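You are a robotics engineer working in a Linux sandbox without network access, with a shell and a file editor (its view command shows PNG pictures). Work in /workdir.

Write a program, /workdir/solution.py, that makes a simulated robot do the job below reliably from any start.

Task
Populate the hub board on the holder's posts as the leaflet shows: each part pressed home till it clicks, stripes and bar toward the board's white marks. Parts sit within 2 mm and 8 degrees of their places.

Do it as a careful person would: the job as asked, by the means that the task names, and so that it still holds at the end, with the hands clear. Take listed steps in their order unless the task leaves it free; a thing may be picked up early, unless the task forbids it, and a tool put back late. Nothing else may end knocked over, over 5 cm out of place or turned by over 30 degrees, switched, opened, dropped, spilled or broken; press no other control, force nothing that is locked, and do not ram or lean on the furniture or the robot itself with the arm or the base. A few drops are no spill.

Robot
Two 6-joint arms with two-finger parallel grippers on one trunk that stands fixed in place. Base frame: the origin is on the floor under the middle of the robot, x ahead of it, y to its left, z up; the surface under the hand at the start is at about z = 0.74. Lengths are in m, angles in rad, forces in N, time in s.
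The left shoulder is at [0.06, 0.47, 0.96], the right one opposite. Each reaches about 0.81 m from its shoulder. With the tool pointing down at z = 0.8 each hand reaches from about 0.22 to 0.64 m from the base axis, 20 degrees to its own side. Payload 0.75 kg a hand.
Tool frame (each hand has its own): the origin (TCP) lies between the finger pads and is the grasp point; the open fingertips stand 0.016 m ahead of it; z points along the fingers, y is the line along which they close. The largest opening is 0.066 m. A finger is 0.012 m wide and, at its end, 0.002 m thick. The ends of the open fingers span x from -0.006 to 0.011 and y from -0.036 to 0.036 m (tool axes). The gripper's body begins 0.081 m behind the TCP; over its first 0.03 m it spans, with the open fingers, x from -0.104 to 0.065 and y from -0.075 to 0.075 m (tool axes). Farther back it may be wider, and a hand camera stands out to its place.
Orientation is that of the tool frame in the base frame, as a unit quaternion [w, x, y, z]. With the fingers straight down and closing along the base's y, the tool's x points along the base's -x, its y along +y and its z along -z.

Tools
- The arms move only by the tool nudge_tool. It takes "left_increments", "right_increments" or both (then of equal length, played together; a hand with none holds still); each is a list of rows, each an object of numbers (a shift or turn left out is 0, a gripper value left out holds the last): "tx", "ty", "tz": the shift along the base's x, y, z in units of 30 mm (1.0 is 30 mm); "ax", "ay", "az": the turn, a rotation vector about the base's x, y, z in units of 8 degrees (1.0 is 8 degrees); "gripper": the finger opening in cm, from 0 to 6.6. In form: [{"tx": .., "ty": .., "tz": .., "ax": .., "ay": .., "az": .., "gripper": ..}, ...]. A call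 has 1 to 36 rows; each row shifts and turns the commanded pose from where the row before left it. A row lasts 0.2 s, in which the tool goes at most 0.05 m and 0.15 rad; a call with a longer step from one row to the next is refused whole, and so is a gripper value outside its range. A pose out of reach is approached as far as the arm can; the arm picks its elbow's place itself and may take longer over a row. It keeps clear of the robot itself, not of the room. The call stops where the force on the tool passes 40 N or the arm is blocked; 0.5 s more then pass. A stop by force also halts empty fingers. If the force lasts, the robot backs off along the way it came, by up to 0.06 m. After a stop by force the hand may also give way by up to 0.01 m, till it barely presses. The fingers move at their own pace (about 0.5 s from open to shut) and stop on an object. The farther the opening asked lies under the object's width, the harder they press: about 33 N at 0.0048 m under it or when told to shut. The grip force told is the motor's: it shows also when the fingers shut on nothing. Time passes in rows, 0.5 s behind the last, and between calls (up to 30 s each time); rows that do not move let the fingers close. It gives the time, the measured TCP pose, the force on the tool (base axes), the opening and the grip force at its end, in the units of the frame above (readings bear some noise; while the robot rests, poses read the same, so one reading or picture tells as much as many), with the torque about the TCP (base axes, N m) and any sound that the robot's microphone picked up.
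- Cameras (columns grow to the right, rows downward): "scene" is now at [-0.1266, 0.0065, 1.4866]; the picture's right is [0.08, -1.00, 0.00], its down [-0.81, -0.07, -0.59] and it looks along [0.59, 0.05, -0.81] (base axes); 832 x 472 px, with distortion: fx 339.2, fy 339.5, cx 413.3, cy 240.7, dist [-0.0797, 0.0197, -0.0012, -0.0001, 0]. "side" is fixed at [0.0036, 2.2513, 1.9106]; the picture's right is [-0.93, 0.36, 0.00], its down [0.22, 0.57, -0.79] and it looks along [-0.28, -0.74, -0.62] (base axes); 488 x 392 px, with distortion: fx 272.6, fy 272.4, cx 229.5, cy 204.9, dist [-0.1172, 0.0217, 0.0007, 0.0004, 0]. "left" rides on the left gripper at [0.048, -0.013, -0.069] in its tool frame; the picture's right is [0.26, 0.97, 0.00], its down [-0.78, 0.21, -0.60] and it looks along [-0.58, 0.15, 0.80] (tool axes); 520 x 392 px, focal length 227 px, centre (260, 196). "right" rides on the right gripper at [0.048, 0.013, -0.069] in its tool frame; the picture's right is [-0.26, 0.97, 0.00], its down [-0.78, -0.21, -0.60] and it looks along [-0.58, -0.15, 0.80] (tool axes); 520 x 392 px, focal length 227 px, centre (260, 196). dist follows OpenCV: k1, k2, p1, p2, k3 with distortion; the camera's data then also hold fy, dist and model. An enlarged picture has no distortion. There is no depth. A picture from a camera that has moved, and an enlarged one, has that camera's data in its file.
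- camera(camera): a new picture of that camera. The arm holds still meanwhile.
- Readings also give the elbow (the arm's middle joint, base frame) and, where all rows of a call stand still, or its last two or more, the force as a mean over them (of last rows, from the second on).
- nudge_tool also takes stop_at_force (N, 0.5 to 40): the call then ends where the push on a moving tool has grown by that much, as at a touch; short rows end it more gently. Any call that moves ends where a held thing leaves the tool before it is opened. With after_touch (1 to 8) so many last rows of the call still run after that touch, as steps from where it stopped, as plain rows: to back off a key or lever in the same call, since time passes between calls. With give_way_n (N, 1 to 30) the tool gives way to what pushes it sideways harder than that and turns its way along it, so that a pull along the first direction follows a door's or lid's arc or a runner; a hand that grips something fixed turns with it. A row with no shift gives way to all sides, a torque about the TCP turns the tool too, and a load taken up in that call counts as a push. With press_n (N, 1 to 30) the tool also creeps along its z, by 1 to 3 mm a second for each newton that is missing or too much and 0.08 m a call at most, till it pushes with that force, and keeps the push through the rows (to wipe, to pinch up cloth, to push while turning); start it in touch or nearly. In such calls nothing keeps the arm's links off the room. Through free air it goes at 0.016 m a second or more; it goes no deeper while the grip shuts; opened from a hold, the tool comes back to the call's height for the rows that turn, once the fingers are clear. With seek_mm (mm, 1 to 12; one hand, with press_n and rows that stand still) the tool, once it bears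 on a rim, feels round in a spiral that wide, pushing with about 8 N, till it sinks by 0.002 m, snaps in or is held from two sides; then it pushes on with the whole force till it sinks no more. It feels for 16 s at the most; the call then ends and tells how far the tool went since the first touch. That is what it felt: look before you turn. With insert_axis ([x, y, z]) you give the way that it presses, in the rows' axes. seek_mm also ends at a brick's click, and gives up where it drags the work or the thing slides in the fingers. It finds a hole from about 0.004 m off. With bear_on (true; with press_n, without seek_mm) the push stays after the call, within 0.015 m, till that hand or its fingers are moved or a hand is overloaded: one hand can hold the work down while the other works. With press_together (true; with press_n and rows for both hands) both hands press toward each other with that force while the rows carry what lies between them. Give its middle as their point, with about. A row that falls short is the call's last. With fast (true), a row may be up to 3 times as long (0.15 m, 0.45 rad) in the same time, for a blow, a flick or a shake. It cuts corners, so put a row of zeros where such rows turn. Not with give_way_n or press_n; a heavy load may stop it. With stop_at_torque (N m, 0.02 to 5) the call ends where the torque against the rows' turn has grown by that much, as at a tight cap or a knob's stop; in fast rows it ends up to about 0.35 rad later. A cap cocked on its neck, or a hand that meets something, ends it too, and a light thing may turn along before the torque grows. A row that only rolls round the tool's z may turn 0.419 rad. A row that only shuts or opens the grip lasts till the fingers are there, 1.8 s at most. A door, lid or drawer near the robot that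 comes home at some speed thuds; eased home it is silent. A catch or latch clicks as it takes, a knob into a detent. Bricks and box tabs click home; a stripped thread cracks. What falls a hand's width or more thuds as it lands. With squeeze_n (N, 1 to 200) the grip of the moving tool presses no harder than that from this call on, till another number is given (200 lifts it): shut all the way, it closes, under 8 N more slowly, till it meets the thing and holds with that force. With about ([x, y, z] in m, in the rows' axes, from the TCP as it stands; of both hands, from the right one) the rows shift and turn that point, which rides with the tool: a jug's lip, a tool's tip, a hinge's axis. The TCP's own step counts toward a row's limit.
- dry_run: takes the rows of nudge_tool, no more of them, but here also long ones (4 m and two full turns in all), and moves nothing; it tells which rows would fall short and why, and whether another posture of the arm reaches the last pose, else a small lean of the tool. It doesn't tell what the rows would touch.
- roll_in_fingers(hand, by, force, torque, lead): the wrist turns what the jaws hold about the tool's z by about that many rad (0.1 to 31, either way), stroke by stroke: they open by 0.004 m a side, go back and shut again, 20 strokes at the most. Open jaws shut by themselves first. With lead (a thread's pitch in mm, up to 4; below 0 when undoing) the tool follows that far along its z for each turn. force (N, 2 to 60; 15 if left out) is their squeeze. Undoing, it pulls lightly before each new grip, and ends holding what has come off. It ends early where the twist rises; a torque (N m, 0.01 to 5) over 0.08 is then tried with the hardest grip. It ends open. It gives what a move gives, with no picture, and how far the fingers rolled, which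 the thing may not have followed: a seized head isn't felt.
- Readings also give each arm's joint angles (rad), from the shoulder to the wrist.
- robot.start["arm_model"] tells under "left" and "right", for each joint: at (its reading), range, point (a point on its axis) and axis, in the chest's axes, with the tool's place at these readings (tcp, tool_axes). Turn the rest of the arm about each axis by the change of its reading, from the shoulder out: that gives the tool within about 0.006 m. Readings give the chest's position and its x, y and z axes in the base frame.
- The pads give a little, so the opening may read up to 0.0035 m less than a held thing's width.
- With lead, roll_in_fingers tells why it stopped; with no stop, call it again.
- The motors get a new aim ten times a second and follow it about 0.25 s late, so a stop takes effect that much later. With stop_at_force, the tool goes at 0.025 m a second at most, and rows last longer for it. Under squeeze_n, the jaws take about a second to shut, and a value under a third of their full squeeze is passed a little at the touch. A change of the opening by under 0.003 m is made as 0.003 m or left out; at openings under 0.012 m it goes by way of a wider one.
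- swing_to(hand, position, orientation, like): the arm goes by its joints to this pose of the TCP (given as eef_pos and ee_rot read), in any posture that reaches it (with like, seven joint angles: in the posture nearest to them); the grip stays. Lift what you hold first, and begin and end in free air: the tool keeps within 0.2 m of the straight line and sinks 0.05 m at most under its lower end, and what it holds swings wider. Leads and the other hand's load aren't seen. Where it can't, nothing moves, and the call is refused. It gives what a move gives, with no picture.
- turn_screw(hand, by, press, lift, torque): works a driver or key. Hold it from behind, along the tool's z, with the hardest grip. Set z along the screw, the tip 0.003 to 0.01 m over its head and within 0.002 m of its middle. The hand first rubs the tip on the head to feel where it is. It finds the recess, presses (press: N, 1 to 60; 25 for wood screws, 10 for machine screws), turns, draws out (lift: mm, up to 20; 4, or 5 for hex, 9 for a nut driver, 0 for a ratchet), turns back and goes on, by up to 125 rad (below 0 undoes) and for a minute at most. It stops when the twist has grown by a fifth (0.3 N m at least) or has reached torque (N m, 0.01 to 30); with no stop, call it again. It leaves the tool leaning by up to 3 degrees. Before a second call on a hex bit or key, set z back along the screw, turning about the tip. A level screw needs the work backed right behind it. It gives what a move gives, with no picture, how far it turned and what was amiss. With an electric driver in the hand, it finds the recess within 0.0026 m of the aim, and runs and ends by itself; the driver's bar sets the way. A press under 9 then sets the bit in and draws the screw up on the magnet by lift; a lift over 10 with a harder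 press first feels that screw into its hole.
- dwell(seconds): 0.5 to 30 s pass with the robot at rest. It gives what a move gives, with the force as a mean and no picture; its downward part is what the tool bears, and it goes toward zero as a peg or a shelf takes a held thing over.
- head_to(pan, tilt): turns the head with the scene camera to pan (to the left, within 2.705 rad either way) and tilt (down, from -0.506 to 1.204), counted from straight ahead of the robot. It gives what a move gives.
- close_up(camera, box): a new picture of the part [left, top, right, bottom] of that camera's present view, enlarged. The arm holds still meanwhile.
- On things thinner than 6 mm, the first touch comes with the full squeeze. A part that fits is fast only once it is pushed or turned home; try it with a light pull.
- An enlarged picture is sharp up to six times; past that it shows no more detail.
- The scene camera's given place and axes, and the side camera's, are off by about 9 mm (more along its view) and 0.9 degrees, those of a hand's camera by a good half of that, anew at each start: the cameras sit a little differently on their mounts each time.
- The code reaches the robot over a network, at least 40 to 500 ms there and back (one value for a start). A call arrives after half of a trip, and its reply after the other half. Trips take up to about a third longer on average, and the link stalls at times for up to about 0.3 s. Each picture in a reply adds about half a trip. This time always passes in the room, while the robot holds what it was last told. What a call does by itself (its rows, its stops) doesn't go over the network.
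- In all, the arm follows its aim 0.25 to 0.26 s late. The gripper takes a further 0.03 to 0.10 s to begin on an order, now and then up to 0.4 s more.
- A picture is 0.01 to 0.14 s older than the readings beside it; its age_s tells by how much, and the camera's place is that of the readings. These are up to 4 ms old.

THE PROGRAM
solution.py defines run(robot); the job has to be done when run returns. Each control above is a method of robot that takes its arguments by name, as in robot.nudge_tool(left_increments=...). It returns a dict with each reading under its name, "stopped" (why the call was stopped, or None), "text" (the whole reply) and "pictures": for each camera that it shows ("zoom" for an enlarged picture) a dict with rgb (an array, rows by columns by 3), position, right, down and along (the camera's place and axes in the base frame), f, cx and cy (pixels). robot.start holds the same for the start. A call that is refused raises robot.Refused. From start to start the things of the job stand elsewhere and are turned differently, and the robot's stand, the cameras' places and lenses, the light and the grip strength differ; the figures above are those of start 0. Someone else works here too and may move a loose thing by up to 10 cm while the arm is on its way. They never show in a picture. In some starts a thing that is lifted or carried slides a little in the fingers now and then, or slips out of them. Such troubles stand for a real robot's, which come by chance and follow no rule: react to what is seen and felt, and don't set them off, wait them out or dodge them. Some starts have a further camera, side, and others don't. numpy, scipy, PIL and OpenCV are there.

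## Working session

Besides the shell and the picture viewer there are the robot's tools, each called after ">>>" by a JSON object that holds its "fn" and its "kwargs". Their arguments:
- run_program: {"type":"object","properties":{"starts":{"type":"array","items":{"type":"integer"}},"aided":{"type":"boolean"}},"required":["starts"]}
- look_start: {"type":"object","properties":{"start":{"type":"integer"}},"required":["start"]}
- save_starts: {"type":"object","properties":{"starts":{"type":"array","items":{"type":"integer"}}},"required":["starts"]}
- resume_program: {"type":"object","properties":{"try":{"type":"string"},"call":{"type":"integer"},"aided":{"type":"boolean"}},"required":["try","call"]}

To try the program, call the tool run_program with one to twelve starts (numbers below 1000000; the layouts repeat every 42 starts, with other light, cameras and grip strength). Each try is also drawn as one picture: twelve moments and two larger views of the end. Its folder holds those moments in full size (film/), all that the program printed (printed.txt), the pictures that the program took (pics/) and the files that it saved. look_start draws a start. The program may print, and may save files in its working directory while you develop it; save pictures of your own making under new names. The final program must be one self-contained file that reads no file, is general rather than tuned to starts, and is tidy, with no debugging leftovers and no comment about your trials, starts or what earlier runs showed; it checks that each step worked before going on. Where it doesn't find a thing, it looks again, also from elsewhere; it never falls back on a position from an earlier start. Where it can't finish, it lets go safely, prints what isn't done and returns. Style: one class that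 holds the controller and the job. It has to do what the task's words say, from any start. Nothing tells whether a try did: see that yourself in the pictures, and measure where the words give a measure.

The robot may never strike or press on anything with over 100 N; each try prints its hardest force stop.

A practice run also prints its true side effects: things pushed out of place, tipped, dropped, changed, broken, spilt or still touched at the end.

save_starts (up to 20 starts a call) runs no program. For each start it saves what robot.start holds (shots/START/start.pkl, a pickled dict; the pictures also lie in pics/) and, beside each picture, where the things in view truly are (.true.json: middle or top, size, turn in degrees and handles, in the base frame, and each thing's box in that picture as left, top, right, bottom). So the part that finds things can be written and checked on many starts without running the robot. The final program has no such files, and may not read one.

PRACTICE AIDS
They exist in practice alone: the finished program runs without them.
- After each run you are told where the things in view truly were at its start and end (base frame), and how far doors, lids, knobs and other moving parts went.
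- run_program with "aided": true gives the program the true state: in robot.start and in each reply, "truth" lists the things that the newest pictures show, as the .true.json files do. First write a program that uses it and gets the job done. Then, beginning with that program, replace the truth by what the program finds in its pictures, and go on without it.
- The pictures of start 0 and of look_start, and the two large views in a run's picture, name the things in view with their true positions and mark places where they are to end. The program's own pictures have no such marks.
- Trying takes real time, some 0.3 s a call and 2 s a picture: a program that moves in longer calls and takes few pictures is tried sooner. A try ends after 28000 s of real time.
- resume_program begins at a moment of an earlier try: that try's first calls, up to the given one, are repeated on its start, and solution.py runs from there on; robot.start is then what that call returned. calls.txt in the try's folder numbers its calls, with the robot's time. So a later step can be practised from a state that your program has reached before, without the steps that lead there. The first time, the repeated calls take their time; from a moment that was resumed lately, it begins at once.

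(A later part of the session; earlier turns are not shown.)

```bash
cd /workdir && cat src/c_vision.py
```

```text
# ---------------------------------------------------------------- pictures
# A picture has rgb, a camera matrix K and the camera's pose. A view is a piece of it, seen square on
# and scaled to mm at a point of interest, with its edge elements.

def project(picture, points):
    p = apply(inverse(picture.camera), points) @ picture.K.T
    return p[..., :2] / p[..., 2:]


def on_plane(picture, pixels, height):
    rays = np.c_[pixels, np.ones(len(pixels))] @ (picture.camera[:3, :3] @ np.linalg.inv(picture.K)).T
    return picture.camera[:3, 3] + rays * (height - picture.camera[2, 3]) / rays[:, 2:]


def warp(picture, matrix, size, rgb=None):
    """The picture resampled by a map from new to old pixels, and where it has content."""
    rgb = picture.rgb.astype(np.float32) if rgb is None else rgb
    image = cv2.warpPerspective(rgb, matrix, size, flags=cv2.INTER_CUBIC | cv2.WARP_INVERSE_MAP,
                                borderMode=cv2.BORDER_REPLICATE)
    inside = cv2.warpPerspective(np.ones(rgb.shape[:2], np.uint8), matrix, size,
                                 flags=cv2.INTER_NEAREST | cv2.WARP_INVERSE_MAP)
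    return np.clip(image, 0, 255), cv2.erode(inside, np.ones((7, 7)))


def from_above(picture, plane, size):
    """A map of the picture on a plane, one pixel to the mm, with the plane's origin in its middle."""
    T = inverse(picture.camera) @ plane @ shift(np.r_[-np.array(size) / 2, 0])
    return warp(picture, picture.K @ T[:3, [0, 1, 3]], size)


def colour_match(rgb, colour):
    """From 1 where pixels have this colour to -1 where they do not."""
    r, g, b = np.moveaxis(rgb, -1, 0)
    total = r + g + b + 30
    value = {'red': lambda: np.minimum((r - g) / total - .17, .1 - (g - b) / total) / .04,
             'copper': lambda: np.minimum((r - g) / total - .12, (g - b) / total - .05) / .04,
             'blue': lambda: ((b - g) / total - .22) / .06,
             'mat': lambda: ((b - r) / total - .07) / .04,
             'yellow': lambda: np.minimum((g - b) / total - .15, (r - g) / total + .03) / .04,
             'green': lambda: ((g - np.maximum(r, b)) / total - .04) / .04,
             'black': lambda: np.log(330 / total) / .3,
             'white': lambda: np.log((rgb.min(-1) + 10) / 90) / .4,
             'dim': lambda: np.log(90 / (rgb.min(-1) + 10)) / .4}[colour]()
    return np.clip(value, -1, 1)


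def view_of(picture, point, half=22., doubt=.4):
    """The view of what lies within half of a point; doubt tells how far its aim may be off."""
    centre, n = picture.camera[:3, 3], 352
    camera, distance, pitch = frame(point - centre, picture.camera[:3, 0], centre), norm(point - centre), 2 * half / n
    K = np.array([[distance / pitch, 0, n / 2 - .5], [0, distance / pitch, n / 2 - .5], [0, 0, 1]])
    density, rgb = picture.K[0, 0] / K[0, 0], picture.rgb.astype(np.float32)
    if density > 1.2:
        rgb = cv2.GaussianBlur(rgb, (0, 0), .45 * density)
    image, inside = warp(picture, picture.K @ (inverse(picture.camera) @ camera)[:3, :3] @ np.linalg.inv(K), (n, n), rgb)
    blur = max(1., 1 / density)
    smooth = cv2.GaussianBlur(np.sqrt(image + 8), (0, 0), .9 * blur)
    gx, gy = (cv2.Sobel(smooth, -1, a, 1 - a) / 8 for a in (1, 0))
    xx, yy, xy = (gx * gx).sum(2), (gy * gy).sum(2), (gx * gy).sum(2)
    slope = np.sqrt(np.hypot(xx - yy, 2 * xy))
    row, column = np.nonzero((slope > .03 / blur) & (inside > 0))
    normal = direction(.5 * np.arctan2(2 * xy, xx - yy)[row, column])[:, :2]
    far_before, before, peak, after, far_after = (
        map_coordinates(slope, [row + o * normal[:, 1], column + o * normal[:, 0]], order=1)
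        for o in (-3.5 * blur, -1, 0, 1, 3.5 * blur))
    sharp = (peak - np.minimum(far_before, far_after)) * blur
    keep = (peak > before) & (peak >= after) & (sharp > max(.05, 3 * np.median(slope) * blur)) & (sharp > .45 * peak * blur)
    offset = (before - after) / (2 * (before + after - 2 * peak) - 1e-9)
    points = (np.c_[column, row] + offset[:, None] * normal - n / 2 + .5) * pitch
    return Record(camera=camera, distance=distance, half=half, pitch=pitch, image=image.astype(np.uint8), inside=inside,
                  points=np.vstack([points[keep], (999, 999)]), normals=np.vstack([normal[keep], (1, 0)]),
                  strength=np.r_[np.sqrt(np.minimum(sharp[keep] / .25, 1)), 0], trees={}, doubt=doubt,
                  screens=placed(inverse(camera), picture.screens))


def sample(view, layer, uv):
    index = np.clip(((uv + view.half) / view.pitch).astype(int), 0, len(layer) - 1)
    return layer[index[..., 1], index[..., 0]]


def in_sight(view, uv):
    return (np.abs(uv).max(-1) < view.half) * sample(view, view.inside, uv)


def nearest_edge(view, uv, normals, scale):
    """Distance to, and index of, the view's nearest edge element of like direction."""
    def key(p, n):
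        return np.concatenate([p, scale * (n[..., :1] ** 2 - n[..., 1:] ** 2), 2 * scale * n[..., :1] * n[..., 1:]], -1)
    if scale not in view.trees:
        view.trees[scale] = cKDTree(key(view.points, view.normals))
    distance, index = view.trees[scale].query(key(uv, normals), distance_upper_bound=2 * scale)
    return np.minimum(distance, 99), np.minimum(index, len(view.points) - 1)


def behind_solids(solids, points, rays):
    """Whether the rays from these points run into one of a model's solids."""
    hidden, skin = np.zeros(points.shape[:-1], bool), .12
    rays = np.where(np.abs(rays) < 1e-6, 1e-6, rays)
    for x, y, bottom, top, a, b in solids:
        p = points - np.float32([x, y, (bottom + top) / 2])
        halves = {2: (top - bottom) / 2, 0: a, 1: b} if b else {2: (top - bottom) / 2}
        spans = [(-p[..., i] / rays[..., i], (half - skin) / np.abs(rays[..., i])) for i, half in halves.items()]
        if not b:
            flat = (rays[..., :2] ** 2).sum(-1)
            middle = -(p * rays)[..., :2].sum(-1) / flat
            square = middle ** 2 - ((p[..., :2] ** 2).sum(-1) - (a - skin) ** 2) / flat
            spans.append((middle, np.sign(square) * np.sqrt(np.abs(square))))
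        hidden |= np.min([m + w for m, w in spans], 0) > np.maximum(np.max([m - w for m, w in spans], 0), 0)
    return hidden


def behind_screens(screens, eye, points, skin=.25):
    """Whether points are hidden from an eye by a convex screen such as a finger."""
    rays = (points - eye).astype(np.float32)
    hidden = np.zeros(rays.shape[:-1], bool)
    for normals, offsets in screens:
        slope = rays @ normals.T.astype(np.float32)
        cut = (offsets - skin - eye @ normals.T).astype(np.float32) / np.where(np.abs(slope) < 1e-6, 1e-6, slope)
        hidden |= np.minimum(np.where(slope > 0, cut, 9).min(-1), .994) > np.where(slope < 0, cut, 0).max(-1)
    return hidden


def draw(model, T, view):
    """Places, normals, visible weights and camera coordinates of a model's edges at the poses T."""
    edges, local = model.edges, (inverse(view.camera) @ T).astype(np.float32)
    rays = inverse(local)[:, None, :3, 3].astype(np.float32) - edges[:, :3]
    points = edges[:, :3] + edges[:, 6:7] * unit(np.cross(edges[:, 3:6], rays))
    seen = points @ local[:, :3, :3].transpose(0, 2, 1) + local[:, None, :3, 3]
    tangent = edges[:, 3:6] @ local[:, :3, :3].transpose(0, 2, 1)
    uv = seen[..., :2] / seen[..., 2:]
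    along = tangent[..., :2] - uv * tangent[..., 2:]
    hidden = behind_solids(model.solids, points, rays) | behind_screens(view.screens, ORIGIN, seen)
    return uv * view.distance, unit(along)[..., ::-1] * [-1, 1], edges[:, 7] * norm(along) * ~hidden, seen


def paint_score(model, T, views):
    """How well the model's patches of colour agree with the views, for each pose."""
    score = np.zeros(len(T))
    for (colour, weight, patch), view in product(model.paint, views):
        local = inverse(view.camera) @ T
        seen, normals = apply(local, patch[:, :3]), patch[:, 3:] @ local[:, :3, :3].transpose(0, 2, 1)
        uv = seen[..., :2] / seen[..., 2:] * view.distance
        facing = np.maximum(-(normals * unit(seen)).sum(-1) - .2, 0)
        facing = facing * in_sight(view, uv) * ~behind_screens(view.screens, ORIGIN, seen, -.4)
        match = colour_match(sample(view, view.image, uv).astype(float), colour)
        score += weight * (facing * match).sum(1) / np.maximum(facing.sum(1), .15 * len(patch))
    return score


def refine(model, T, views, widths=(1, 1, .6, .6, .35, .35, .2, .2), doubt=None):
    """Draw the poses T onto the views' edges; doubt is their covariance (turn, then shift).

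    The results come best first, each with its score and the share of its edges that were found.
    """
    start, T, n = T, T.copy(), 6 + 2 * len(views)
    prior = np.diag(np.r_[np.zeros(6), np.repeat([(.15 / view.doubt) ** 2 for view in views], 2)])
    prior = np.tile(prior, (len(T), 1, 1))
    if doubt is not None:
        prior[:, :6, :6] = .15 ** 2 * np.linalg.inv(doubt)
    state = np.zeros((len(T), n))
    for width in widths:
        middle = apply(T, model.middle)
        state[:, :6] = np.c_[twist(T @ inverse(start)), middle - apply(start, model.middle)]
        A, b = prior + np.diag([20.] * 3 + [.5] * (n - 3)), -(prior @ state[..., None])[..., 0]
        found = total = 0
        for i, view in enumerate(views):
            uv, normals, weight, seen = draw(model, T, view)
            uv = uv + state[:, None, 6 + 2 * i:8 + 2 * i]
            weight = weight * in_sight(view, uv)
            distance, index, use = np.full(weight.shape, 99.), np.zeros(weight.shape, int), weight > 0
            distance[use], index[use] = nearest_edge(view, uv[use], normals[use], max(1.5 * width, .4))
            pull = np.exp(-.5 * (distance / width) ** 2) * view.strength[index] * weight
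            across = np.concatenate([normals, -(normals * uv).sum(-1, keepdims=True) / view.distance], -1)
            across = across * view.distance / seen[..., 2:] @ view.camera[:3, :3].T
            J = np.zeros(weight.shape + (n,))
            J[..., :3], J[..., 3:6] = np.cross(apply(view.camera, seen) - middle[:, None], across), across
            J[..., 6 + 2 * i:8 + 2 * i] = normals
            A += (J * pull[..., None]).transpose(0, 2, 1) @ J
            b += np.einsum('hn,hnj->hj', pull * ((view.points[index] - uv) * normals).sum(-1), J)
            found, total = found + pull.sum(1), total + weight.sum(1)
        step = np.linalg.solve(A, b[..., None])[..., 0]
        T, state = shift(step[:, 3:6]) @ about(turn(step[:, :3]), middle) @ T, state + step
    score = found - .25 * total + paint_score(model, T, views) - 20 * np.einsum('hi,hij,hj->h', state, prior, state)
    return [Record(pose=T[i], score=score[i], share=found[i] / (total[i] + 1e-6), length=total[i])
            for i in np.argsort(-score)]


def search(model, T, views, reach, cell=.75, keep=16):
    """The most promising of the poses T, each shifted by up to reach to where it fits best."""
    k = int(np.ceil(reach / cell))
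    steps = np.stack(grid(*[np.arange(-k, k + 1)] * 3), -1)
    steps, scores = steps[norm(steps) <= k], 0
    for view in views:
        n = int(2 * view.half / cell)
        uv = np.stack(np.meshgrid(*[(np.arange(n) + .5) * cell - view.half] * 2), -1)
        shape, turns = (8, n, n, 2), direction(np.arange(8) * np.pi / 8)[:, None, None, :2]
        distance, index = nearest_edge(view, np.broadcast_to(uv, shape), np.broadcast_to(turns, shape), cell * 4 / 3)
        field = (np.exp(-.5 * (distance / cell) ** 2) * view.strength[index] - .3) * in_sight(view, uv)
        field = np.pad(field.astype(np.float32), ((0, 0), (k, k), (k, k)))
        windows = np.lib.stride_tricks.sliding_window_view(field, (2 * k + 1,) * 2, (1, 2)).reshape(8 * n * n, -1)
        uv, normals, weight, _ = draw(model, T, view)
        i, j = np.nonzero(weight * (np.abs(uv).max(-1) < view.half))
        x, y = np.clip(((uv[i, j] + view.half) / cell).astype(int), 0, n - 1).T
        way = np.round(np.arctan2(normals[i, j, 1], normals[i, j, 0]) * 8 / np.pi).astype(int) % 8
        template = sparse.csr_matrix((weight[i, j].astype(np.float32), (i, (way * n + y) * n + x)), (len(T), 8 * n * n))
        x, y = np.round(steps @ view.camera[:3, :2]).astype(int).T + k
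        scores = scores + (template @ windows)[:, y * (2 * k + 1) + x]
    T = shift(steps[scores.argmax(1)] * cell) @ T
    chosen = []
    for i in np.argsort(-scores.max(1) - paint_score(model, T, views))[:40 * keep]:
        if len(chosen) < keep and all(np.sum(T[i, :3, :3] * T[j, :3, :3]) < 2.92 for j in chosen):
            chosen.append(i)
    return T[chosen]


def register(view, model, T, reach):
    """The shift of a view, across its line of sight, by which a model shows in it; and the edge length found."""
    uv, normals, weight, _ = (a[0] for a in draw(model, T[None], view))
    use = weight * in_sight(view, uv) > 0
    uv, normals, weight = uv[use], normals[use], weight[use]
    cell = max(.25, reach / 7)
    steps = np.stack(grid(*[np.arange(-reach, reach + .01, cell)] * 2), -1)[:, None]
    distance, index = nearest_edge(view, uv + steps, np.broadcast_to(normals, (len(steps),) + uv.shape), 2 * cell)
    offset = steps[np.argmax(np.exp(-.5 * (distance / cell) ** 2) * view.strength[index] @ weight), 0]
    for width in (cell, cell / 2, cell / 2, .15 + cell / 9, .1 + cell / 9):
        distance, index = nearest_edge(view, uv + offset, normals, max(2 * width, .4))
        pull = np.exp(-.5 * (distance / width) ** 2) * view.strength[index] * weight
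        error = ((view.points[index] - uv - offset) * normals).sum(1)
        offset = offset + np.linalg.solve(normals.T * pull @ normals + .2 * np.eye(2), normals.T @ (pull * error))
    return view.camera[:3, :2] @ offset, np.linalg.eigvalsh(normals.T * pull @ normals)[0]


def dark_spots(picture, radius):
    level = np.log(picture.rgb.astype(np.float32).sum(2) + 20)
    level = cv2.GaussianBlur(level, (0, 0), max(.7, .45 * radius))
    disc = cv2.getStructuringElement(cv2.MORPH_ELLIPSE, (2 * int(2 * radius) + 3,) * 2)
    depth = cv2.morphologyEx(level, cv2.MORPH_CLOSE, disc) - level
    y, x = np.add(np.nonzero(((depth == cv2.dilate(depth, np.ones((3, 3)))) & (depth > .22))[3:-3, 3:-3]), 3)
    sides = ((depth[y, x - 1], depth[y, x + 1]), (depth[y - 1, x], depth[y + 1, x]))
    return np.c_[x, y] + np.stack([(a - b) / (2 * (a + b - 2 * depth[y, x]) - 1e-6) for a, b in sides], -1)


def find_holes(picture, holes, plate):
    """The camera's pose in the frame of a plate that lies roughly as given, from its pattern of holes."""
    local = Record(camera=inverse(plate) @ picture.camera, K=picture.K)
    spots = dark_spots(picture, .7 * picture.K[0, 0] / inverse(local.camera)[2, 3])
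    flat = on_plane(local, spots, 0)[:, :2]
    flat, guesses, best = flat[norm(flat) < 110], [], None
    if len(flat) < 12:
        return None
    for angle, scale in product(np.radians(np.arange(-9, 10, 1.5)), np.arange(.82, 1.19, .03)):
        pattern = scale * apply(spin(EZ, angle), holes)
        steps = (flat[:, None] - pattern[:, :2]).reshape(-1, 2)
        cells = (steps[np.abs(steps).max(1) < 40] // 2 + 20).astype(int) @ [40, 1]
        votes = cv2.blur(np.bincount(cells, minlength=1600).reshape(40, 40).astype(np.float32), (2, 2))
        guesses.append((votes.max(), pattern + np.r_[2 * np.array(divmod(votes.argmax(), 40)) - 40, 0]))
    tree, seen_from = cKDTree(spots), inverse(local.camera)
    for _, pattern in sorted(guesses, key=lambda guess: -guess[0])[:25]:
        uv, r, t = project(local, pattern), twist(seen_from)[:, None], seen_from[:3, 3:].copy()
        for gate in (7, 5, 4, 3, 2, 1.2, 1.2):
            distance, index = tree.query(uv)
            near = distance < gate
            if near.sum() < 12:
                break
            _, r, t = cv2.solvePnP(holes[near], spots[index[near]], picture.K, None, r, t, True)
            uv = cv2.projectPoints(holes, r, t, picture.K, None)[0][:, 0]
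        else:
            score = np.exp(-2 * distance ** 2).sum()
            if score > (best.score if best else .4 * len(holes)):
                best = Record(score=score, camera=inverse(shift(t[:, 0]) @ turn(r[:, 0])), centre=holes[near].mean(0))
    return best


def find_corners(picture, colour, size, near, extent=(800, 640)):
    """The corners of a rectangle of this colour and size that lies in the plane of the pose near, or None."""
    image, inside = from_above(picture, near, extent)
    mask = cv2.morphologyEx(((colour_match(image, colour) > 0) * inside).astype(np.uint8), cv2.MORPH_OPEN, np.ones((3, 3)))
    mask, found = cv2.morphologyEx(mask, cv2.MORPH_CLOSE, np.ones((5, 5))), []
    for contour in cv2.findContours(mask, cv2.RETR_EXTERNAL, cv2.CHAIN_APPROX_NONE)[0]:
        centre, sides, angle = cv2.minAreaRect(contour)
        quarters = round(angle / 90)
        sides = np.roll(sides, quarters)
        misfit = np.abs(sides / size - 1).max()
        if misfit < .13:
            found.append((misfit, shift([*centre, 0]) @ spin(EZ, np.radians(angle - 90 * quarters)), sides, contour[:, 0]))
    if not found:
        return None
    _, T, sides, contour = min(found, key=lambda plate: plate[0])
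    points, lines = apply(inverse(T), np.c_[contour, 0 * contour[:, 0]])[:, :2], []
    for axis, sign in ((1, -1), (0, 1), (1, 1), (0, -1)):
        along, out = points[:, 1 - axis], sign * points[:, axis]
        slope, level = grid(np.linspace(-.06, .06, 41), sides[axis] / 2 - np.arange(0, 14, .5))
        best = np.argmax(np.exp(-(out - level[:, None] - slope[:, None] * along) ** 2).sum(1))
        lines.append(np.r_[np.roll([sign, -slope[best]], axis), -level[best] - .5])
    corners = np.cross(np.roll(lines, 1, 0), lines)
    return apply(near @ shift(np.r_[-np.array(extent) / 2, 0]) @ T, corners / corners[:, 2:] - EZ)


def plate_pose(corners):
    return frame(EZ, corners[1] + corners[2] - corners[0] - corners[3], corners.mean(0))


def camera_by_corners(picture, seen, true):
    """The pose from which a picture was taken, given where it seems to show some corners and where they are."""
    start = inverse(picture.camera)
    _, r, t = cv2.solvePnP(true, project(picture, seen), picture.K, None, twist(start)[:, None], start[:3, 3:].copy(), True)
    return inverse(shift(t[:, 0]) @ turn(r[:, 0]))


def odd_spots(picture, plane, size):
    """A map of how much each place on a plane differs from the lines of background that run through it."""
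    image, inside = from_above(picture, plane, size)
    level = np.log(cv2.GaussianBlur(image, (0, 0), .8) + 15)
    level = level + 1.5 * (level - level.mean(2, keepdims=True))
    odd = np.min([norm(level - median_filter(level, shape)) for shape in ((51, 1, 1), (1, 51, 1))], 0)
    return cv2.GaussianBlur(np.minimum(odd, .5) * inside, (0, 0), 2.5)
```

```bash
cd /workdir && cat src/d_plan.py
```

```text
# ---------------------------------------------------------------- room for the hands
# A relief is a map of the height of whatever stands on the table, one cell to the mm.

RELIEF_CORNER, RELIEF_SIZE = np.array([100, -560]), (800, 1120)
FINGER_ROOM = ((3., 0, 5.), (4., 1, 2.), (6., 2, .5), (9., 3, 0.))      # travel of the fingers, margin, cost
TIP_CLEARANCE = .85


def footprint(T, size):
    return apply(T, np.array([(-1, -1, 0), (1, -1, 0), (1, 1, 0), (-1, 1, 0)]) * np.r_[size[:2], 0] / 2)


def raise_relief(relief, points, height):
    cells = cv2.convexHull(np.round((points[:, :2] - RELIEF_CORNER)[:, ::-1]).astype(np.int32))
    x, y, w, h = cv2.boundingRect(np.clip(cells, 0, np.array(RELIEF_SIZE[::-1], np.int32) - 1))
    patch = cv2.fillConvexPoly(np.zeros((h, w), np.float32), cells - np.int32([x, y]), float(height))
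    np.maximum(relief[y:y + h, x:x + w], patch, out=relief[y:y + h, x:x + w])


def widened(relief, radius):
    return cv2.dilate(relief, cv2.getStructuringElement(cv2.MORPH_ELLIPSE, (2 * radius + 1,) * 2))


def height_at(relief, points):
    x, y = (np.clip((points[..., i] - RELIEF_CORNER[i] + .5).astype(int), 0, RELIEF_SIZE[i] - 1) for i in (0, 1))
    return relief[x, y]


def headroom(relief, T, points):
    """How far points that ride with each of the poses stay above the relief."""
    points = apply(T.astype(np.float32), points.astype(np.float32))
    return (points[..., 2] - height_at(relief, points)).min(-1)


# ---------------------------------------------------------------- holds
# A hold is a part's pose in the tool's frame. A set of holds has, for each, the width between the fingers and a cost.

def hold_set(holds, width, cost):
    return Record(hold=holds, width=np.broadcast_to(width, len(holds)), cost=np.broadcast_to(cost, len(holds)))


def subset(holds, index):
    return Record(**{name: values[index] for name, values in vars(holds).items()})


def joined(sets):
    return Record(**{name: np.concatenate([vars(one)[name] for one in sets]) for name in vars(sets[0])})


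def with_cost(holds, cost, **fields):
    """Those holds whose cost stays finite with this added."""
    holds = Record(**{**vars(holds), **fields, 'cost': holds.cost + cost})
    return subset(holds, holds.cost < np.inf)


def width_in(kind, holds):
    """The width of a part between the fingers."""
    return np.round(2 * np.ptp(apply(holds, hull_points(kind))[..., 1], axis=-1)) / 2


def bite(kind, holds):
    """The area of a part that the pads surely cover, and how far its middle lies beside the part's axis."""
    part, steps = PARTS[kind], np.linspace(-.43, .43, 7)
    core = np.array(part.size) * ((0, 0, 1) if part.round else {'chip': (1, 1, .5), 'crystal': (.8, .6, 1)}.get(kind, 1))
    points = np.unique(np.stack(grid(steps, steps, np.linspace(-.95, -.05, 10)), -1) * core, axis=0) + part.size[2] * EZ
    x, _, z = np.moveaxis(apply(holds.astype(np.float32), points.astype(np.float32)), -1, 0)
    back = TIP_END - z
    inside = np.min([back, x - TIP_LOW + FLARE_LOW * back, TIP_HIGH + FLARE_HIGH * back - x], 0)
    weight = np.clip((inside - 1) / 2 if part.round else (inside - .3) / 1.2, 0, 1)
    across = np.cross(holds[:, 1, :3], EZ)
    area = weight.mean(1) * core[2] * np.maximum(np.abs(across) @ core, 4)
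    return area, np.abs((weight @ points * across).sum(1)) / (weight.sum(1) + 1e-6)


def bite_cost(kind, holds):
    area = bite(kind, holds)[0]
    return np.where(area > 4, 20 / (area + 1e-6), np.inf)


@lru_cache(None)
def hold_family(kind, quarter):
    """The holds that squeeze a part along its x axis (quarter 0) or along its y axis (quarter 1)."""
    size = PARTS[kind].size
    low = CHIP_SPACER if kind == 'chip' else 0
    pitch, across, depth = grid(np.radians(np.arange(-180, 180, 10)), np.arange(-7.5, 8, 1.5), np.linspace(-.6, 1.2, 13))
    extent = np.maximum(np.abs(np.sin(pitch)) * size[1 - quarter] + np.abs(np.cos(pitch)) * (size[2] - low), 4.5) / 2
    holds = inverse(frame(-EZ, EY, (size[2] + low) / 2 * EZ) @ spin(EZ, -quarter * np.pi / 2) @ spin(EY, pitch)
                    @ shift(np.outer(across, EX) + np.outer(depth * extent, EZ) - TIP))
    return with_cost(hold_set(holds, size[quarter], 0.), bite_cost(kind, holds), aside=bite(kind, holds)[1])


def square_holds(kind, angles, keep=lambda holds: slice(None)):
    """The holds that squeeze a part along directions at these angles from its x axis."""
    sets = []
    for angle in angles:
        quarter = 0 if PARTS[kind].round else round(angle / (np.pi / 2)) % 2
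        family = hold_family(kind, quarter)
        family = subset(family, keep(family))
        family.hold = family.hold @ spin(EZ, quarter * np.pi / 2 - angle)
        sets.append(family)
    return joined(sets)


def squeeze_angles(kind, count=24):
    count = count if PARTS[kind].round else 4
    return np.arange(count) * 2 * np.pi / count


def upright_holds(kind):
    """The holds from above that suit pressing a part home."""
    return square_holds(kind, squeeze_angles(kind), lambda holds: (holds.hold[:, 2, 2] < -.45) & (holds.aside < 2) & (
        np.arange(len(holds.cost)) % (3 if PARTS[kind].round else 1) == 0))


def picking_holds(kind, T):
    """The square holds by which a part at this pose can be taken from above."""
    angles = squeeze_angles(kind, 12)
    if PARTS[kind].round and abs(T[2, 2]) < .95:
        angles = np.arctan2(T[2, 1], T[2, 0]) + np.array([-1, 1]) * np.pi / 2
    holds = square_holds(kind, angles)
    tools = T @ inverse(holds.hold)
    return with_cost(holds, np.where((tools[:, 2, 2] < -.45) & (np.abs(tools[:, 2, 1]) < .6), 4 * tools[:, 2, 1] ** 2, np.inf))


def level_tools(headings, pitches):
    """Orientations of the tool with the fingers side by side, leaning by each pitch toward each heading."""
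    angle, pitch = grid(headings, pitches)
    return spin(EZ, angle) @ frame(-EZ, -EX) @ spin(EY, pitch)


def rough_holds(kind, T):
    """Holds from any side, good enough only for moving a part elsewhere."""
    tools = level_tools(np.arange(24) * np.pi / 12, np.radians(np.arange(-60, 61, 10)))
    points = apply(T, hull_points(kind))
    across, up = grid(np.arange(-4, 4.1, 2), (1., 2., 3.5, 6.))
    side = apply(inverse(tools), points)[..., 1]
    centre = apply(T, PARTS[kind].size[2] / 2 * EZ)
    centre = centre + tools[:, :3, 1] * ((side.max(1) + side.min(1)) / 2 - tools[:, :3, 1] @ centre)[:, None]
    centre[:, 2] = points[:, 2].min() + np.abs(tools[:, 2, 0]) * (TIP_HIGH - TIP_LOW) / 2
    places = centre[:, None] + across[:, None] * np.cross(tools[:, None, :3, 1], EZ) + up[:, None] * EZ
    holds = inverse(shift(places) @ tools[:, None] @ shift(-TIP)).reshape(-1, 4, 4) @ T
    skew = 1 - np.abs(holds[:, 1, :3]).max(1)
    return with_cost(hold_set(holds, np.ceil(width_in(kind, holds) / 2) * 2, 3 + 8 * skew), bite_cost(kind, holds))


def crossing_cost(hold, width, others):
    """What it costs one hand to take a part by each of the other holds while the second has this hold of it."""
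    T = hold @ inverse(others.hold)
    balls = BALLS[2:, :3], BALLS[2:, 3]
    room = np.where(T[:, 2, 2] < .2, gap_between(balls, (apply(T, balls[0]), balls[1])) - 5, -1)
    for other_width in np.unique(others.width):
        live = np.flatnonzero((others.width == other_width) & (room > 0))
        for D, a, b in ((T[live], width, other_width), (inverse(T[live]), other_width, width)):
            skin = apply(D.astype(np.float32), finger_skin(b - 1, 7.).astype(np.float32))
            room[live] = np.minimum(room[live], distance_to(finger_solids(a - 1, 7.), skin).min(-1))
    return np.where(room > .9, 3 * np.maximum(1 - room / 3.5, 0) ** 2, np.inf)


def hold_guesses(kind, gap):
    """Holds, centred between the fingertips, that agree with the opening that the fingers came to."""
    pitch, angle = grid(np.radians(np.arange(0, 360, 6)), squeeze_angles(kind, 18))
    holds = shift(TIP) @ inverse(spin(EZ, angle) @ frame(-EZ, EY, PARTS[kind].size[2] / 2 * EZ) @ spin(EY, pitch))
    misfit = np.abs(width_in(kind, holds) - 1 - gap)
    return holds[misfit < misfit.min() + 1.5]
```

```bash
cd /workdir && cat src/e_job.py
```

```text
# ---------------------------------------------------------------- the job

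PARK = {hand: backward(hand, frame(-EZ, -EX, [280, 370 * SIDE[hand], 960])) for hand in HANDS}
ROW_KEYS, ROW_UNITS = ('tx', 'ty', 'tz', 'ax', 'ay', 'az'), np.repeat([30, np.radians(8)], 3)
LEAST_STEP = np.array([2, 5, 3, 3, 3, 3]) * 1e-3
PLATE_TOPS = {'left foam': FOAM_TOP, 'right foam': FOAM_TOP, 'board on risers': BOARD_ON_RISERS}
KIT_PLACES = {name: shift([*FOAM_PLACE.get(name, BOARD_START), top - MAT_TOP]) for name, top in PLATE_TOPS.items()}
SURVEY_SIZE, SURVEY_ROWS = (860, 440), (-200, 188)
HANDOVER_COST, RELAY_COST = 3., 7.


def doubt(turns, shifts, axes=np.eye(4)):
    """A covariance from the spreads of the turns about, and the shifts along, some axes."""
    R = np.kron(np.eye(2), axes[:3, :3])
    return R * np.r_[turns * np.ones(3), shifts * np.ones(3)] ** 2 @ R.T


class HubAssembler:
    """Controls both arms and does the job. A step that goes wrong raises RuntimeError and is tried anew."""

    def __init__(self, robot):
        self.robot, self.random = robot, np.random.default_rng(1)
        self.arms = {hand: Record(calibration=np.zeros(18), fingers=np.eye(4), part=None, bias=ORIGIN) for hand in HANDS}
        self.plates, self.loose, self.clutter, self.filled = {}, [], [], ()
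        self.margin = 30
        self.read(robot.start)
        for hand in HANDS:
            self.forget_command(hand)
        self.map_room()

    # ------------------------------------------------------------ readings and kinematics

    def read(self, reply):
        self.reply = reply
        for hand, arm in self.arms.items():
            rotation = Rotation.from_quat(np.roll(reply[f'{hand}_ee_rot'], -1)).as_matrix()
            T = pose(rotation, 1000 * np.array(reply[f'{hand}_eef_pos']))
            arm.q = sharpen(hand, np.delete(reply[f'{hand}_joint angles'], 2), 3e-4, T, 6e-4)
            arm.gap, arm.force = 1000 * reply[f'{hand}_finger_gap'], np.array(reply[f'{hand}_force'])

    def tool(self, hand, q=None):
        """The true pose of the tool."""
        arm = self.arms[hand]
        offsets, stand, _ = corrections(hand, arm.calibration)
        return stand @ forward(hand, (arm.q if q is None else q) + offsets) @ arm.fingers

    def solve(self, hand, T):
        """The joint readings at which the tool truly has this pose."""
        arm = self.arms[hand]
        offsets, stand, _ = corrections(hand, arm.calibration)
        return backward(hand, inverse(stand) @ T @ inverse(arm.fingers)) - offsets

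    def mount(self, hand):
        arm = self.arms[hand]
        return inverse(arm.fingers) @ corrections(hand, arm.calibration)[2]

    def apart(self, hand, q, other_q=None):
        """The distance from the other arm at these joint angles."""
        other_q = self.arms[OTHER[hand]].q if other_q is None else other_q
        return gap_between(*(arm_balls(h, joints + self.arms[h].calibration[:6])
                             for h, joints in ((hand, q), (OTHER[hand], other_q))))

    # ------------------------------------------------------------ motion

    def forget_command(self, hand):
        arm = self.arms[hand]
        arm.aim, arm.command = arm.q, forward(hand, arm.q)[:3, 3]

    def send(self, hand, aims=(), gap=None, rest=0):
        """Command an arm through these joint angles, then let some rows pass."""
        arm = self.arms[hand]
        aims = np.vstack([arm.aim, *aims])
        T = forward(hand, aims)
        T[0, :3, 3] = arm.command
        rows = [dict(zip(ROW_KEYS, (np.r_[b[:3, 3] - a[:3, 3], twist(b @ inverse(a))] / ROW_UNITS).tolist()))
                for a, b in zip(T, T[1:])] + [{} for _ in range(rest)]
        if gap is not None:
            rows[0]['gripper'] = float(np.clip(gap, 0, 66)) / 10
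        for first in range(0, len(rows), 36):
            self.read(self.robot.nudge_tool(**{f'{hand}_increments': rows[first:first + 36]}))
            if self.reply['stopped'] or 'out of reach' in self.reply['text']:
                self.forget_command(hand)
                raise RuntimeError(f"the {hand} arm fell short: {self.reply['stopped'] or 'out of reach'}")
        arm.aim, arm.command = aims[-1], T[-1, :3, 3]

    def follow(self, hand, legs, pace=36., gap=None, free=True):
        """Move along paths of joint angles, aiming beyond each joint by what its friction holds it back."""
        arm = self.arms[hand]
        q, slack, aims = arm.q, np.clip(arm.aim - arm.q, SLACK_LOW, SLACK_HIGH), []
        for step in np.vstack([eased(hand, np.array(leg), pace) for leg in legs]):
            q, slack = step, np.clip(slack + 12 * (step - q), SLACK_LOW, SLACK_HIGH)
            aims.append(q + slack)
        self.send(hand, aims, gap)
        if free:
            arm.aim = arm.q + slack

    def straight(self, hand, start, end):
        """Joint angles along the straight way of the fingertips between two poses."""
        t = np.linspace(0, 1, 9)[:, None]
        a, b = apply(start, TIP), apply(end, TIP)
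        return self.solve(hand, shift(t * (b - a)) @ about(turn(t * twist(end @ inverse(start))), a) @ start)

    def withdraw(self, hand, way):
        """Leave a tight place along a straight way, slowly at first."""
        T = self.tool(hand)
        poses = [T, shift(5 * unit(way)) @ T, shift(way) @ T]
        self.follow(hand, [self.straight(hand, a, b) for a, b in zip(poses, poses[1:])], 9.)

    def come_in(self, hand, T, way, free=True):
        """Back off and come in to a pose along a way, so that friction acts on each joint as it did before."""
        arm = self.arms[hand]
        q, back = self.solve(hand, shift([arm.bias, arm.bias - way]) @ T)
        back = q - np.where(q < back, -1, 1) * np.maximum(np.abs(q - back), LEAST_STEP)
        self.follow(hand, [[arm.q, back], [back, q]], 6., free=free)

    def settle(self, hand, T, way, tolerance):
        """Come in to a pose until the fingertips are there within the tolerance, learning from each miss."""
        arm = self.arms[hand]
        for attempt in range(9):
            self.come_in(hand, T, way)
            error = apply(T, TIP) - apply(self.tool(hand), TIP)
            arm.bias = arm.bias + error * (.8 if norm(error) > 2.5 else .45)
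            if norm(error * [1, 1, 1.4]) < tolerance * (1 + .12 * attempt):
                return
        raise RuntimeError(f'the {hand} hand does not get to its place')

    def grip(self, hand, gap):
        """Move the fingers, with the arm's pull against its own friction taken off."""
        self.send(hand, [self.arms[hand].q], gap, rest=3)

    def lowest(self, hand, q):
        return apply(self.tool(hand, q), OUTLINE)[..., 2].min(-1) - self.margin

    def route(self, hand, start, goal):
        """Legs that lead up, across and down to the goal, clear of the room and of the other arm; or None."""
        up, down = (self.straight(hand, T, shift(max(SAFE_HEIGHT - self.lowest(hand, q), 0) * EZ) @ T)
                    for q, T in ((start, self.tool(hand, start)), (goal, self.tool(hand, goal))))
        up[0], down[0] = start, goal
        t = np.linspace(0, 1, 41)
        for hump in (0, 60, 140):
            swing = np.linspace(up[-1], down[-1], len(t))
            for _ in range(5):
                lack = np.maximum(SAFE_HEIGHT + hump * np.sin(np.pi * t) - self.lowest(hand, swing),
                                  15 * np.sin(np.pi * t) - over_platform(hand, swing))
                swing[1:-1, 1] -= np.maximum(lack[1:-1], 0) / 550
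            legs = [up, swing, down[::-1]]
            if (self.apart(hand, np.vstack(legs)).min() >= min(8 + self.margin, self.apart(hand, start) - 2)
                    and headroom(self.reliefs[12], self.tool(hand, swing[3:-3]), BODY_SKIN).min() > 0):
                return [leg for leg in legs if np.abs(leg[-1] - leg[0]).max() > 1e-3] or [swing]
        return None

    def way_to(self, hand, goal):
        """A route to the goal, if need be by way of the parking place; or None."""
        legs = self.route(hand, self.arms[hand].q, goal)
        if legs is None:
            first, second = self.route(hand, self.arms[hand].q, PARK[hand]), self.route(hand, PARK[hand], goal)
            legs = first and second and first + second
        return legs

    def travel(self, hand, goal, gap=None, may_park=True):
        """Go to these joint angles; the other arm is parked if it is in the way."""
        legs = self.route(hand, self.arms[hand].q, goal)
        if legs is None:
            if may_park:
                self.park(OTHER[hand])
            legs = self.way_to(hand, goal)
        if legs is None:
            raise RuntimeError(f'no way for the {hand} arm')
        self.arms[hand].bias = ORIGIN
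        self.follow(hand, legs, gap=gap)

    def park(self, hand):
        q = self.arms[hand].q
        if np.abs(q - PARK[hand]).max() > .1:
            legs = self.route(hand, q, PARK[hand])
            if legs is None:
                T = self.tool(hand)
                back = self.straight(hand, T, shift(40 * EZ - 50 * T[:3, 2]) @ T)
                legs = [back] + (self.route(hand, back[-1], PARK[hand]) or [[back[-1], PARK[hand]]])
            self.follow(hand, legs)

    # ------------------------------------------------------------ the room

    def map_room(self, without=None):
        """Draw the ground, and reliefs with margins of some mm, from all that is known to be on the table."""
        ground = np.full(RELIEF_SIZE, TABLE, np.float32)
        for name, size in (('mat', MAT_SIZE), ('left foam', FOAM_SIZE), ('right foam', FOAM_SIZE), ('holder', HOLDER_SIZE)):
            if name in self.plates:
                raise_relief(ground, footprint(self.plates[name], size), self.plates[name][2, 3])
        relief, things = ground.copy(), [(points, TABLE + 70) for points in self.clutter]
        if 'mat' in self.plates:
            mat = self.plates['mat']
            things += [(footprint(mat @ shift([0, 290 + step, 0]), (520, 200)), 790 + 2.5 * step) for step in range(0, 130, 20)]
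            things += [(footprint(mat @ KIT_PLACES['board on risers'], BOARD_SIZE), BOARD_ON_RISERS - 1)]
        if 'board' in self.plates:
            board = self.plates['board']
            things += [(footprint(board, BOARD_SIZE), board[2, 3] + 1.5)]
            things += [(footprint(board @ shift(post), (4, 4)), board[2, 3] + 5) for post in POSTS]
            things += [(footprint(board @ shift([x, y, 0]), (2 * a, 2 * b)), board[2, 3] + top)
                       for x, y, _, top, a, b in board_model().solids]
        parts = [(part.kind, part.pose) for part in self.loose if part is not without]
        for kind, T in parts + [(seat[0], self.plates['board'] @ seat_pose(seat)) for seat in self.filled]:
            points = apply(T, hull_points(kind))
            things.append((points, points[:, 2].max() + 1.5))
        for points, height in things:
            raise_relief(relief, points, height)
        self.ground, self.reliefs = ground, {margin: widened(relief, margin) for margin in (0, 1, 2, 3, 12)}

    def rate(self, hand, holds, T):
        """The holds that a hand can have of a thing at the poses T, with their costs and the fingers' travel."""
        tools = T @ inverse(holds.hold)
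        holds = with_cost(holds, strain(hand, self.solve(hand, tools)) + 1.5 * (1 + tools[:, 2, 2]), tool=tools)
        cost, travel = np.full(len(holds.cost), np.inf), np.zeros(len(holds.cost))
        for width in np.unique(holds.width):
            live = np.flatnonzero(holds.width == width)
            for opening, margin, price in FINGER_ROOM:
                live = live[headroom(self.reliefs[margin], holds.tool[live], finger_skin(width - 1, opening + 1)) > TIP_CLEARANCE]
                cost[live], travel[live] = price, opening
        holds = with_cost(holds, cost, travel=travel)
        room = headroom(self.reliefs[12], holds.tool, BODY_SKIN)
        return with_cost(holds, np.where(room > 2, np.maximum(1 - room / 10, 0), np.inf))

    # ------------------------------------------------------------ pictures

    def picture(self, camera, point=None, span=None):
        """A picture, enlarged so that it spans some mm round a point if one is given."""
        if point is None:
            data = self.robot.camera(camera=camera)['pictures'][camera]
        else:
            lens = self.head if camera == 'scene' else self.lens(camera)
            extent = span * lens.K[0, 0] / max(apply(inverse(lens.camera), point)[2], 1) / lens.size[1]
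            half = lens.size / 2 * np.clip(extent, 1 / 6, 1)
            centre = np.clip(project(lens, point), half, lens.size - half)
            data = self.robot.close_up(camera=camera, box=np.r_[centre - half, centre + half].tolist())['pictures']['zoom']
        picture = Record(
            rgb=data['rgb'], size=np.array(data['rgb'].shape[1::-1]), screens=[],
            K=np.array([[data['f'], 0, data['cx'] - .5], [0, data['f'], data['cy'] - .5], [0, 0, 1]]),
            camera=frame(data['along'], data['right'], 1000 * np.array(data['position'])))
        if camera in HANDS:
            arm = self.arms[camera]
            arm.q = picture.q = sharpen(camera, arm.q, 2e-3, picture.camera @ inverse(CAMERA[camera]), 1e-4)
            picture.camera, picture.screens = self.lens(camera).camera, self.screens(HANDS)
        return picture

    def lens(self, hand):
        return Record(camera=self.tool(hand) @ self.mount(hand), size=PICTURE,
                      K=np.array([[FOCAL, 0, PICTURE[0] / 2], [0, FOCAL, PICTURE[1] / 2], [0, 0, 1]]))

    def screens(self, hands):
        return [solid for hand in hands for solid in placed(self.tool(hand), finger_solids(self.arms[hand].gap))]

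    def vantages(self, hand, point, distances, elevations):
        """Joint angles and camera places, the present ones if they do, from which a hand sees a point."""
        azimuth, elevation, distance, roll = grid(np.arange(24) * np.pi / 12, elevations, distances, np.arange(8) * np.pi / 4)
        way = direction(azimuth, elevation)
        eyes = point + distance[:, None] * way
        tools = frame(-way, direction(azimuth + np.pi / 2), eyes) @ spin(EZ, roll) @ spin(EX, -.4) @ inverse(self.mount(hand))
        q = self.solve(hand, tools)
        keep = np.flatnonzero(strain(hand, q) < 2)
        keep = keep[(headroom(self.reliefs[12], tools[keep], OUTLINE) > 8) & (self.lowest(hand, q[keep]) > SAFE_HEIGHT - 25)]
        q, eyes, lens = q[keep], eyes[keep], self.lens(hand)
        way = lens.camera[:3, 3] - point
        if ((np.abs(project(lens, point) - (260, 90)) < (150, 45)).all() and way @ lens.camera[:3, 2] < 0
                and .7 * min(distances) < norm(way) < 1.15 * max(distances) and unit(way)[2] > np.sin(min(elevations))):
            q, eyes = np.vstack([q, self.arms[hand].q]), np.vstack([eyes, point + way])
        return q, eyes

    def effort(self, hand, q):
        travel = np.abs((q - self.arms[hand].q) * [2, 2, 2, 1, 1, 1]).max(1)
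        return .5 * travel + .4 * (travel > 0) + strain(hand, q)

    def blocked(self, eyes, points):
        """The share of some points that things on the table hide from each eye."""
        rays = unit(eyes[:, None] - points)[:, :, None] * np.arange(12, 70, 2.)[:, None] + points[:, None]
        return (rays[..., 2] < height_at(self.reliefs[0], rays) - 1.5).any(-1).mean(-1)

    def look(self, point, span, earlier=(), distances=(140, 200), elevations=(.75, 1., 1.3)):
        """A picture of a point by the handiest free hand, from another side than the earlier pictures."""
        choices = []
        for hand in HANDS:
            if self.arms[hand].part is None:
                q, eyes = self.vantages(hand, point, distances, elevations)
                cost = self.effort(hand, q) + norm(eyes - point) / 150 + 3 * self.blocked(eyes, point + 2 * np.eye(3))
                cost += 2 * (self.apart(hand, q) < 15)
                for picture in earlier:
                    cost += 12 * np.maximum(unit(eyes - point) @ unit(picture.camera[:3, 3] - point) - .68, 0)
                choices += [(cost.min(), hand, q[cost.argmin()])] if len(q) else []
        if not choices:
            raise RuntimeError('a place cannot be looked at')
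        _, hand, q = min(choices, key=lambda choice: choice[0])
        if np.any(q != self.arms[hand].q) or self.arms[hand].gap < 60:
            self.travel(hand, q, 66)
        self.clear_sight(hand, point)
        return self.picture(hand, point, span)

    def clear_sight(self, hand, point):
        """Park the other hand if it is between this one's camera and a point."""
        ray = np.linspace(self.lens(hand).camera[:3, 3], point, 12), np.linspace(0, 12, 12)
        if gap_between(arm_balls(OTHER[hand], self.arms[OTHER[hand]].q), ray) < 0:
            self.park(OTHER[hand])

    def overview(self):
        """An enlarged picture of the table from the head, with both hands out of the way."""
        for hand in sorted(HANDS, key=lambda hand: -SIDE[hand] * self.tool(hand)[1, 3]):
            self.park(hand)
        self.read(self.robot.head_to(pan=0., tilt=.85))
        self.head = self.picture('scene')
        mat = self.plates.get('mat', shift([450, 0, MAT_TOP]) @ spin(EZ, -np.pi / 2))
        picture = self.picture('scene', mat[:3, 3], 490 if 'mat' in self.plates else 560)
        corners = find_corners(picture, 'mat', MAT_SIZE, mat)
        if corners is not None and 'mat' in self.plates:
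            picture.camera = camera_by_corners(picture, corners, footprint(mat, MAT_SIZE))
        elif corners is not None:
            self.plates['mat'] = plate_pose(corners)
        return picture

    # ------------------------------------------------------------ calibration

    def calibrate(self):
        """Find the kit, and the errors of both arms and their cameras."""
        self.plates, self.margin, sights = {}, 30, []
        self.overview()
        if 'mat' not in self.plates:
            raise RuntimeError('the mat is not in sight')
        self.plates.update({name: self.plates['mat'] @ place for name, place in KIT_PLACES.items()})
        self.map_room()
        for hand in HANDS:
            self.sight_plates(hand, sights)
            self.park(hand)
            self.fit_fingers(hand)
        left, right = (self.plates[name] @ inverse(KIT_PLACES[name]) for name in FOAM_PLACE)
        self.plates['mat'] = frame(EZ, left[:3, 0] + right[:3, 0], np.r_[(left + right)[:2, 3] / 2, MAT_TOP])
        self.plates['holder'] = self.plates['mat'] @ shift([*HOLDER_PLACE, HOLDER_TOP - MAT_TOP])
        self.plates['board'], self.margin = self.plates['board on risers'], 0
        self.map_room()

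    def sight_information(self, hand, q, point):
        """What a sight of a plate at this point tells about the calibration, for each of these postures."""
        steps = np.vstack([np.zeros(18), np.diag(CALIBRATION_SPREAD) / 100])
        seen = inverse(camera_pose(hand, q[:, None], self.arms[hand].calibration + steps)) @ shift(point)
        J = 100 * np.concatenate([(seen[:, 1:, :3, 3] - seen[:, :1, :3, 3]) / .3,
                                  twist(inverse(seen[:, :1]) @ seen[:, 1:]) / .003], -1)
        return J @ J.transpose(0, 2, 1)

    def sight_plates(self, hand, sights, count=12):
        """Look at the plates' holes from the postures that tell most about the arm's errors."""
        known, misses = np.eye(18), dict.fromkeys(PLATE_TOPS, 0)
        while sum(sight.hand == hand for sight in sights) < count:
            if sum(misses.values()) > count:
                raise RuntimeError(f'the {hand} camera does not make out the holes')
            choices = []
            for name in PLATE_TOPS:
                point = self.plates[name][:3, 3]
                q = self.vantages(hand, point, (170, 230), (.7, 1., 1.35))[0][:-1:3]
                if len(q):
                    information = self.sight_information(hand, q, point)
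                    gain = np.linalg.slogdet(known + information)[1] - .8 * self.effort(hand, q) - 3 * misses[name]
                    choices.append((gain.max(), name, q[gain.argmax()], information[gain.argmax()]))
            _, name, q, information = max(choices, key=lambda choice: choice[0])
            self.travel(hand, q, 66)
            picture = self.picture(hand, self.plates[name][:3, 3], 150)
            found = find_holes(picture, HOLES[name], self.plates[name])
            if found:
                sights.append(Record(hand=hand, name=name, q=picture.q, seen=inverse(found.camera) @ shift(found.centre),
                                     centre=found.centre))
                known = known + information
                self.fit_calibration(sights)
            else:
                known, misses[name] = known + information / 50, misses[name] + 1

    def fit_calibration(self, sights):
        """Fit both arms' errors and the plates' places to all sights."""
        names = list(PLATE_TOPS)
        rough = self.plates['mat'] @ np.array(list(KIT_PLACES.values()))
        spread = np.r_[CALIBRATION_SPREAD, CALIBRATION_SPREAD, np.tile([25, 25, .2, .05], len(names))]

        def plates(x):
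            x = x[36:].reshape(-1, 4)
            return rough @ shift(x[:, :3]) @ spin(EZ, x[:, 3])

        def misfit(scaled):
            x, errors = scaled * spread, [scaled / 3]
            for i, hand in enumerate(HANDS):
                own = [sight for sight in sights if sight.hand == hand]
                if own:
                    seen = camera_pose(hand, np.array([s.q for s in own]), x[18 * i:18 * i + 18]) @ [s.seen for s in own]
                    D = inverse(plates(x)[[names.index(s.name) for s in own]] @ shift([s.centre for s in own])) @ seen
                    errors += [D[:, :3, 3].ravel() / .9, twist(D).ravel() / .009]
            return np.concatenate(errors)

        start = least_squares(misfit, np.zeros(len(spread)), max_nfev=3).x
        x = least_squares(misfit, start, loss='soft_l1', max_nfev=8).x * spread
        self.plates.update(zip(names, plates(x)))
        for i, hand in enumerate(HANDS):
            self.arms[hand].calibration = x[18 * i:18 * i + 18]

    def fit_fingers(self, hand):
        """Find where exactly a hand's camera sees its own fingertips."""
        arm = self.arms[hand]
        for gap in (24, 12):
            self.grip(hand, gap)
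            picture = self.picture(hand, apply(self.tool(hand), TIP), 34)
            picture.screens, T = self.screens([hand]), self.tool(hand)
            view, model = view_of(picture, apply(T, TIP), 22, .02), finger_model(arm.gap)
            fit = refine(model, T[None], [view], doubt=doubt(.005, .6))[0]
            if fit.share > .3:
                arm.fingers = arm.fingers @ inverse(T) @ fit.pose
```

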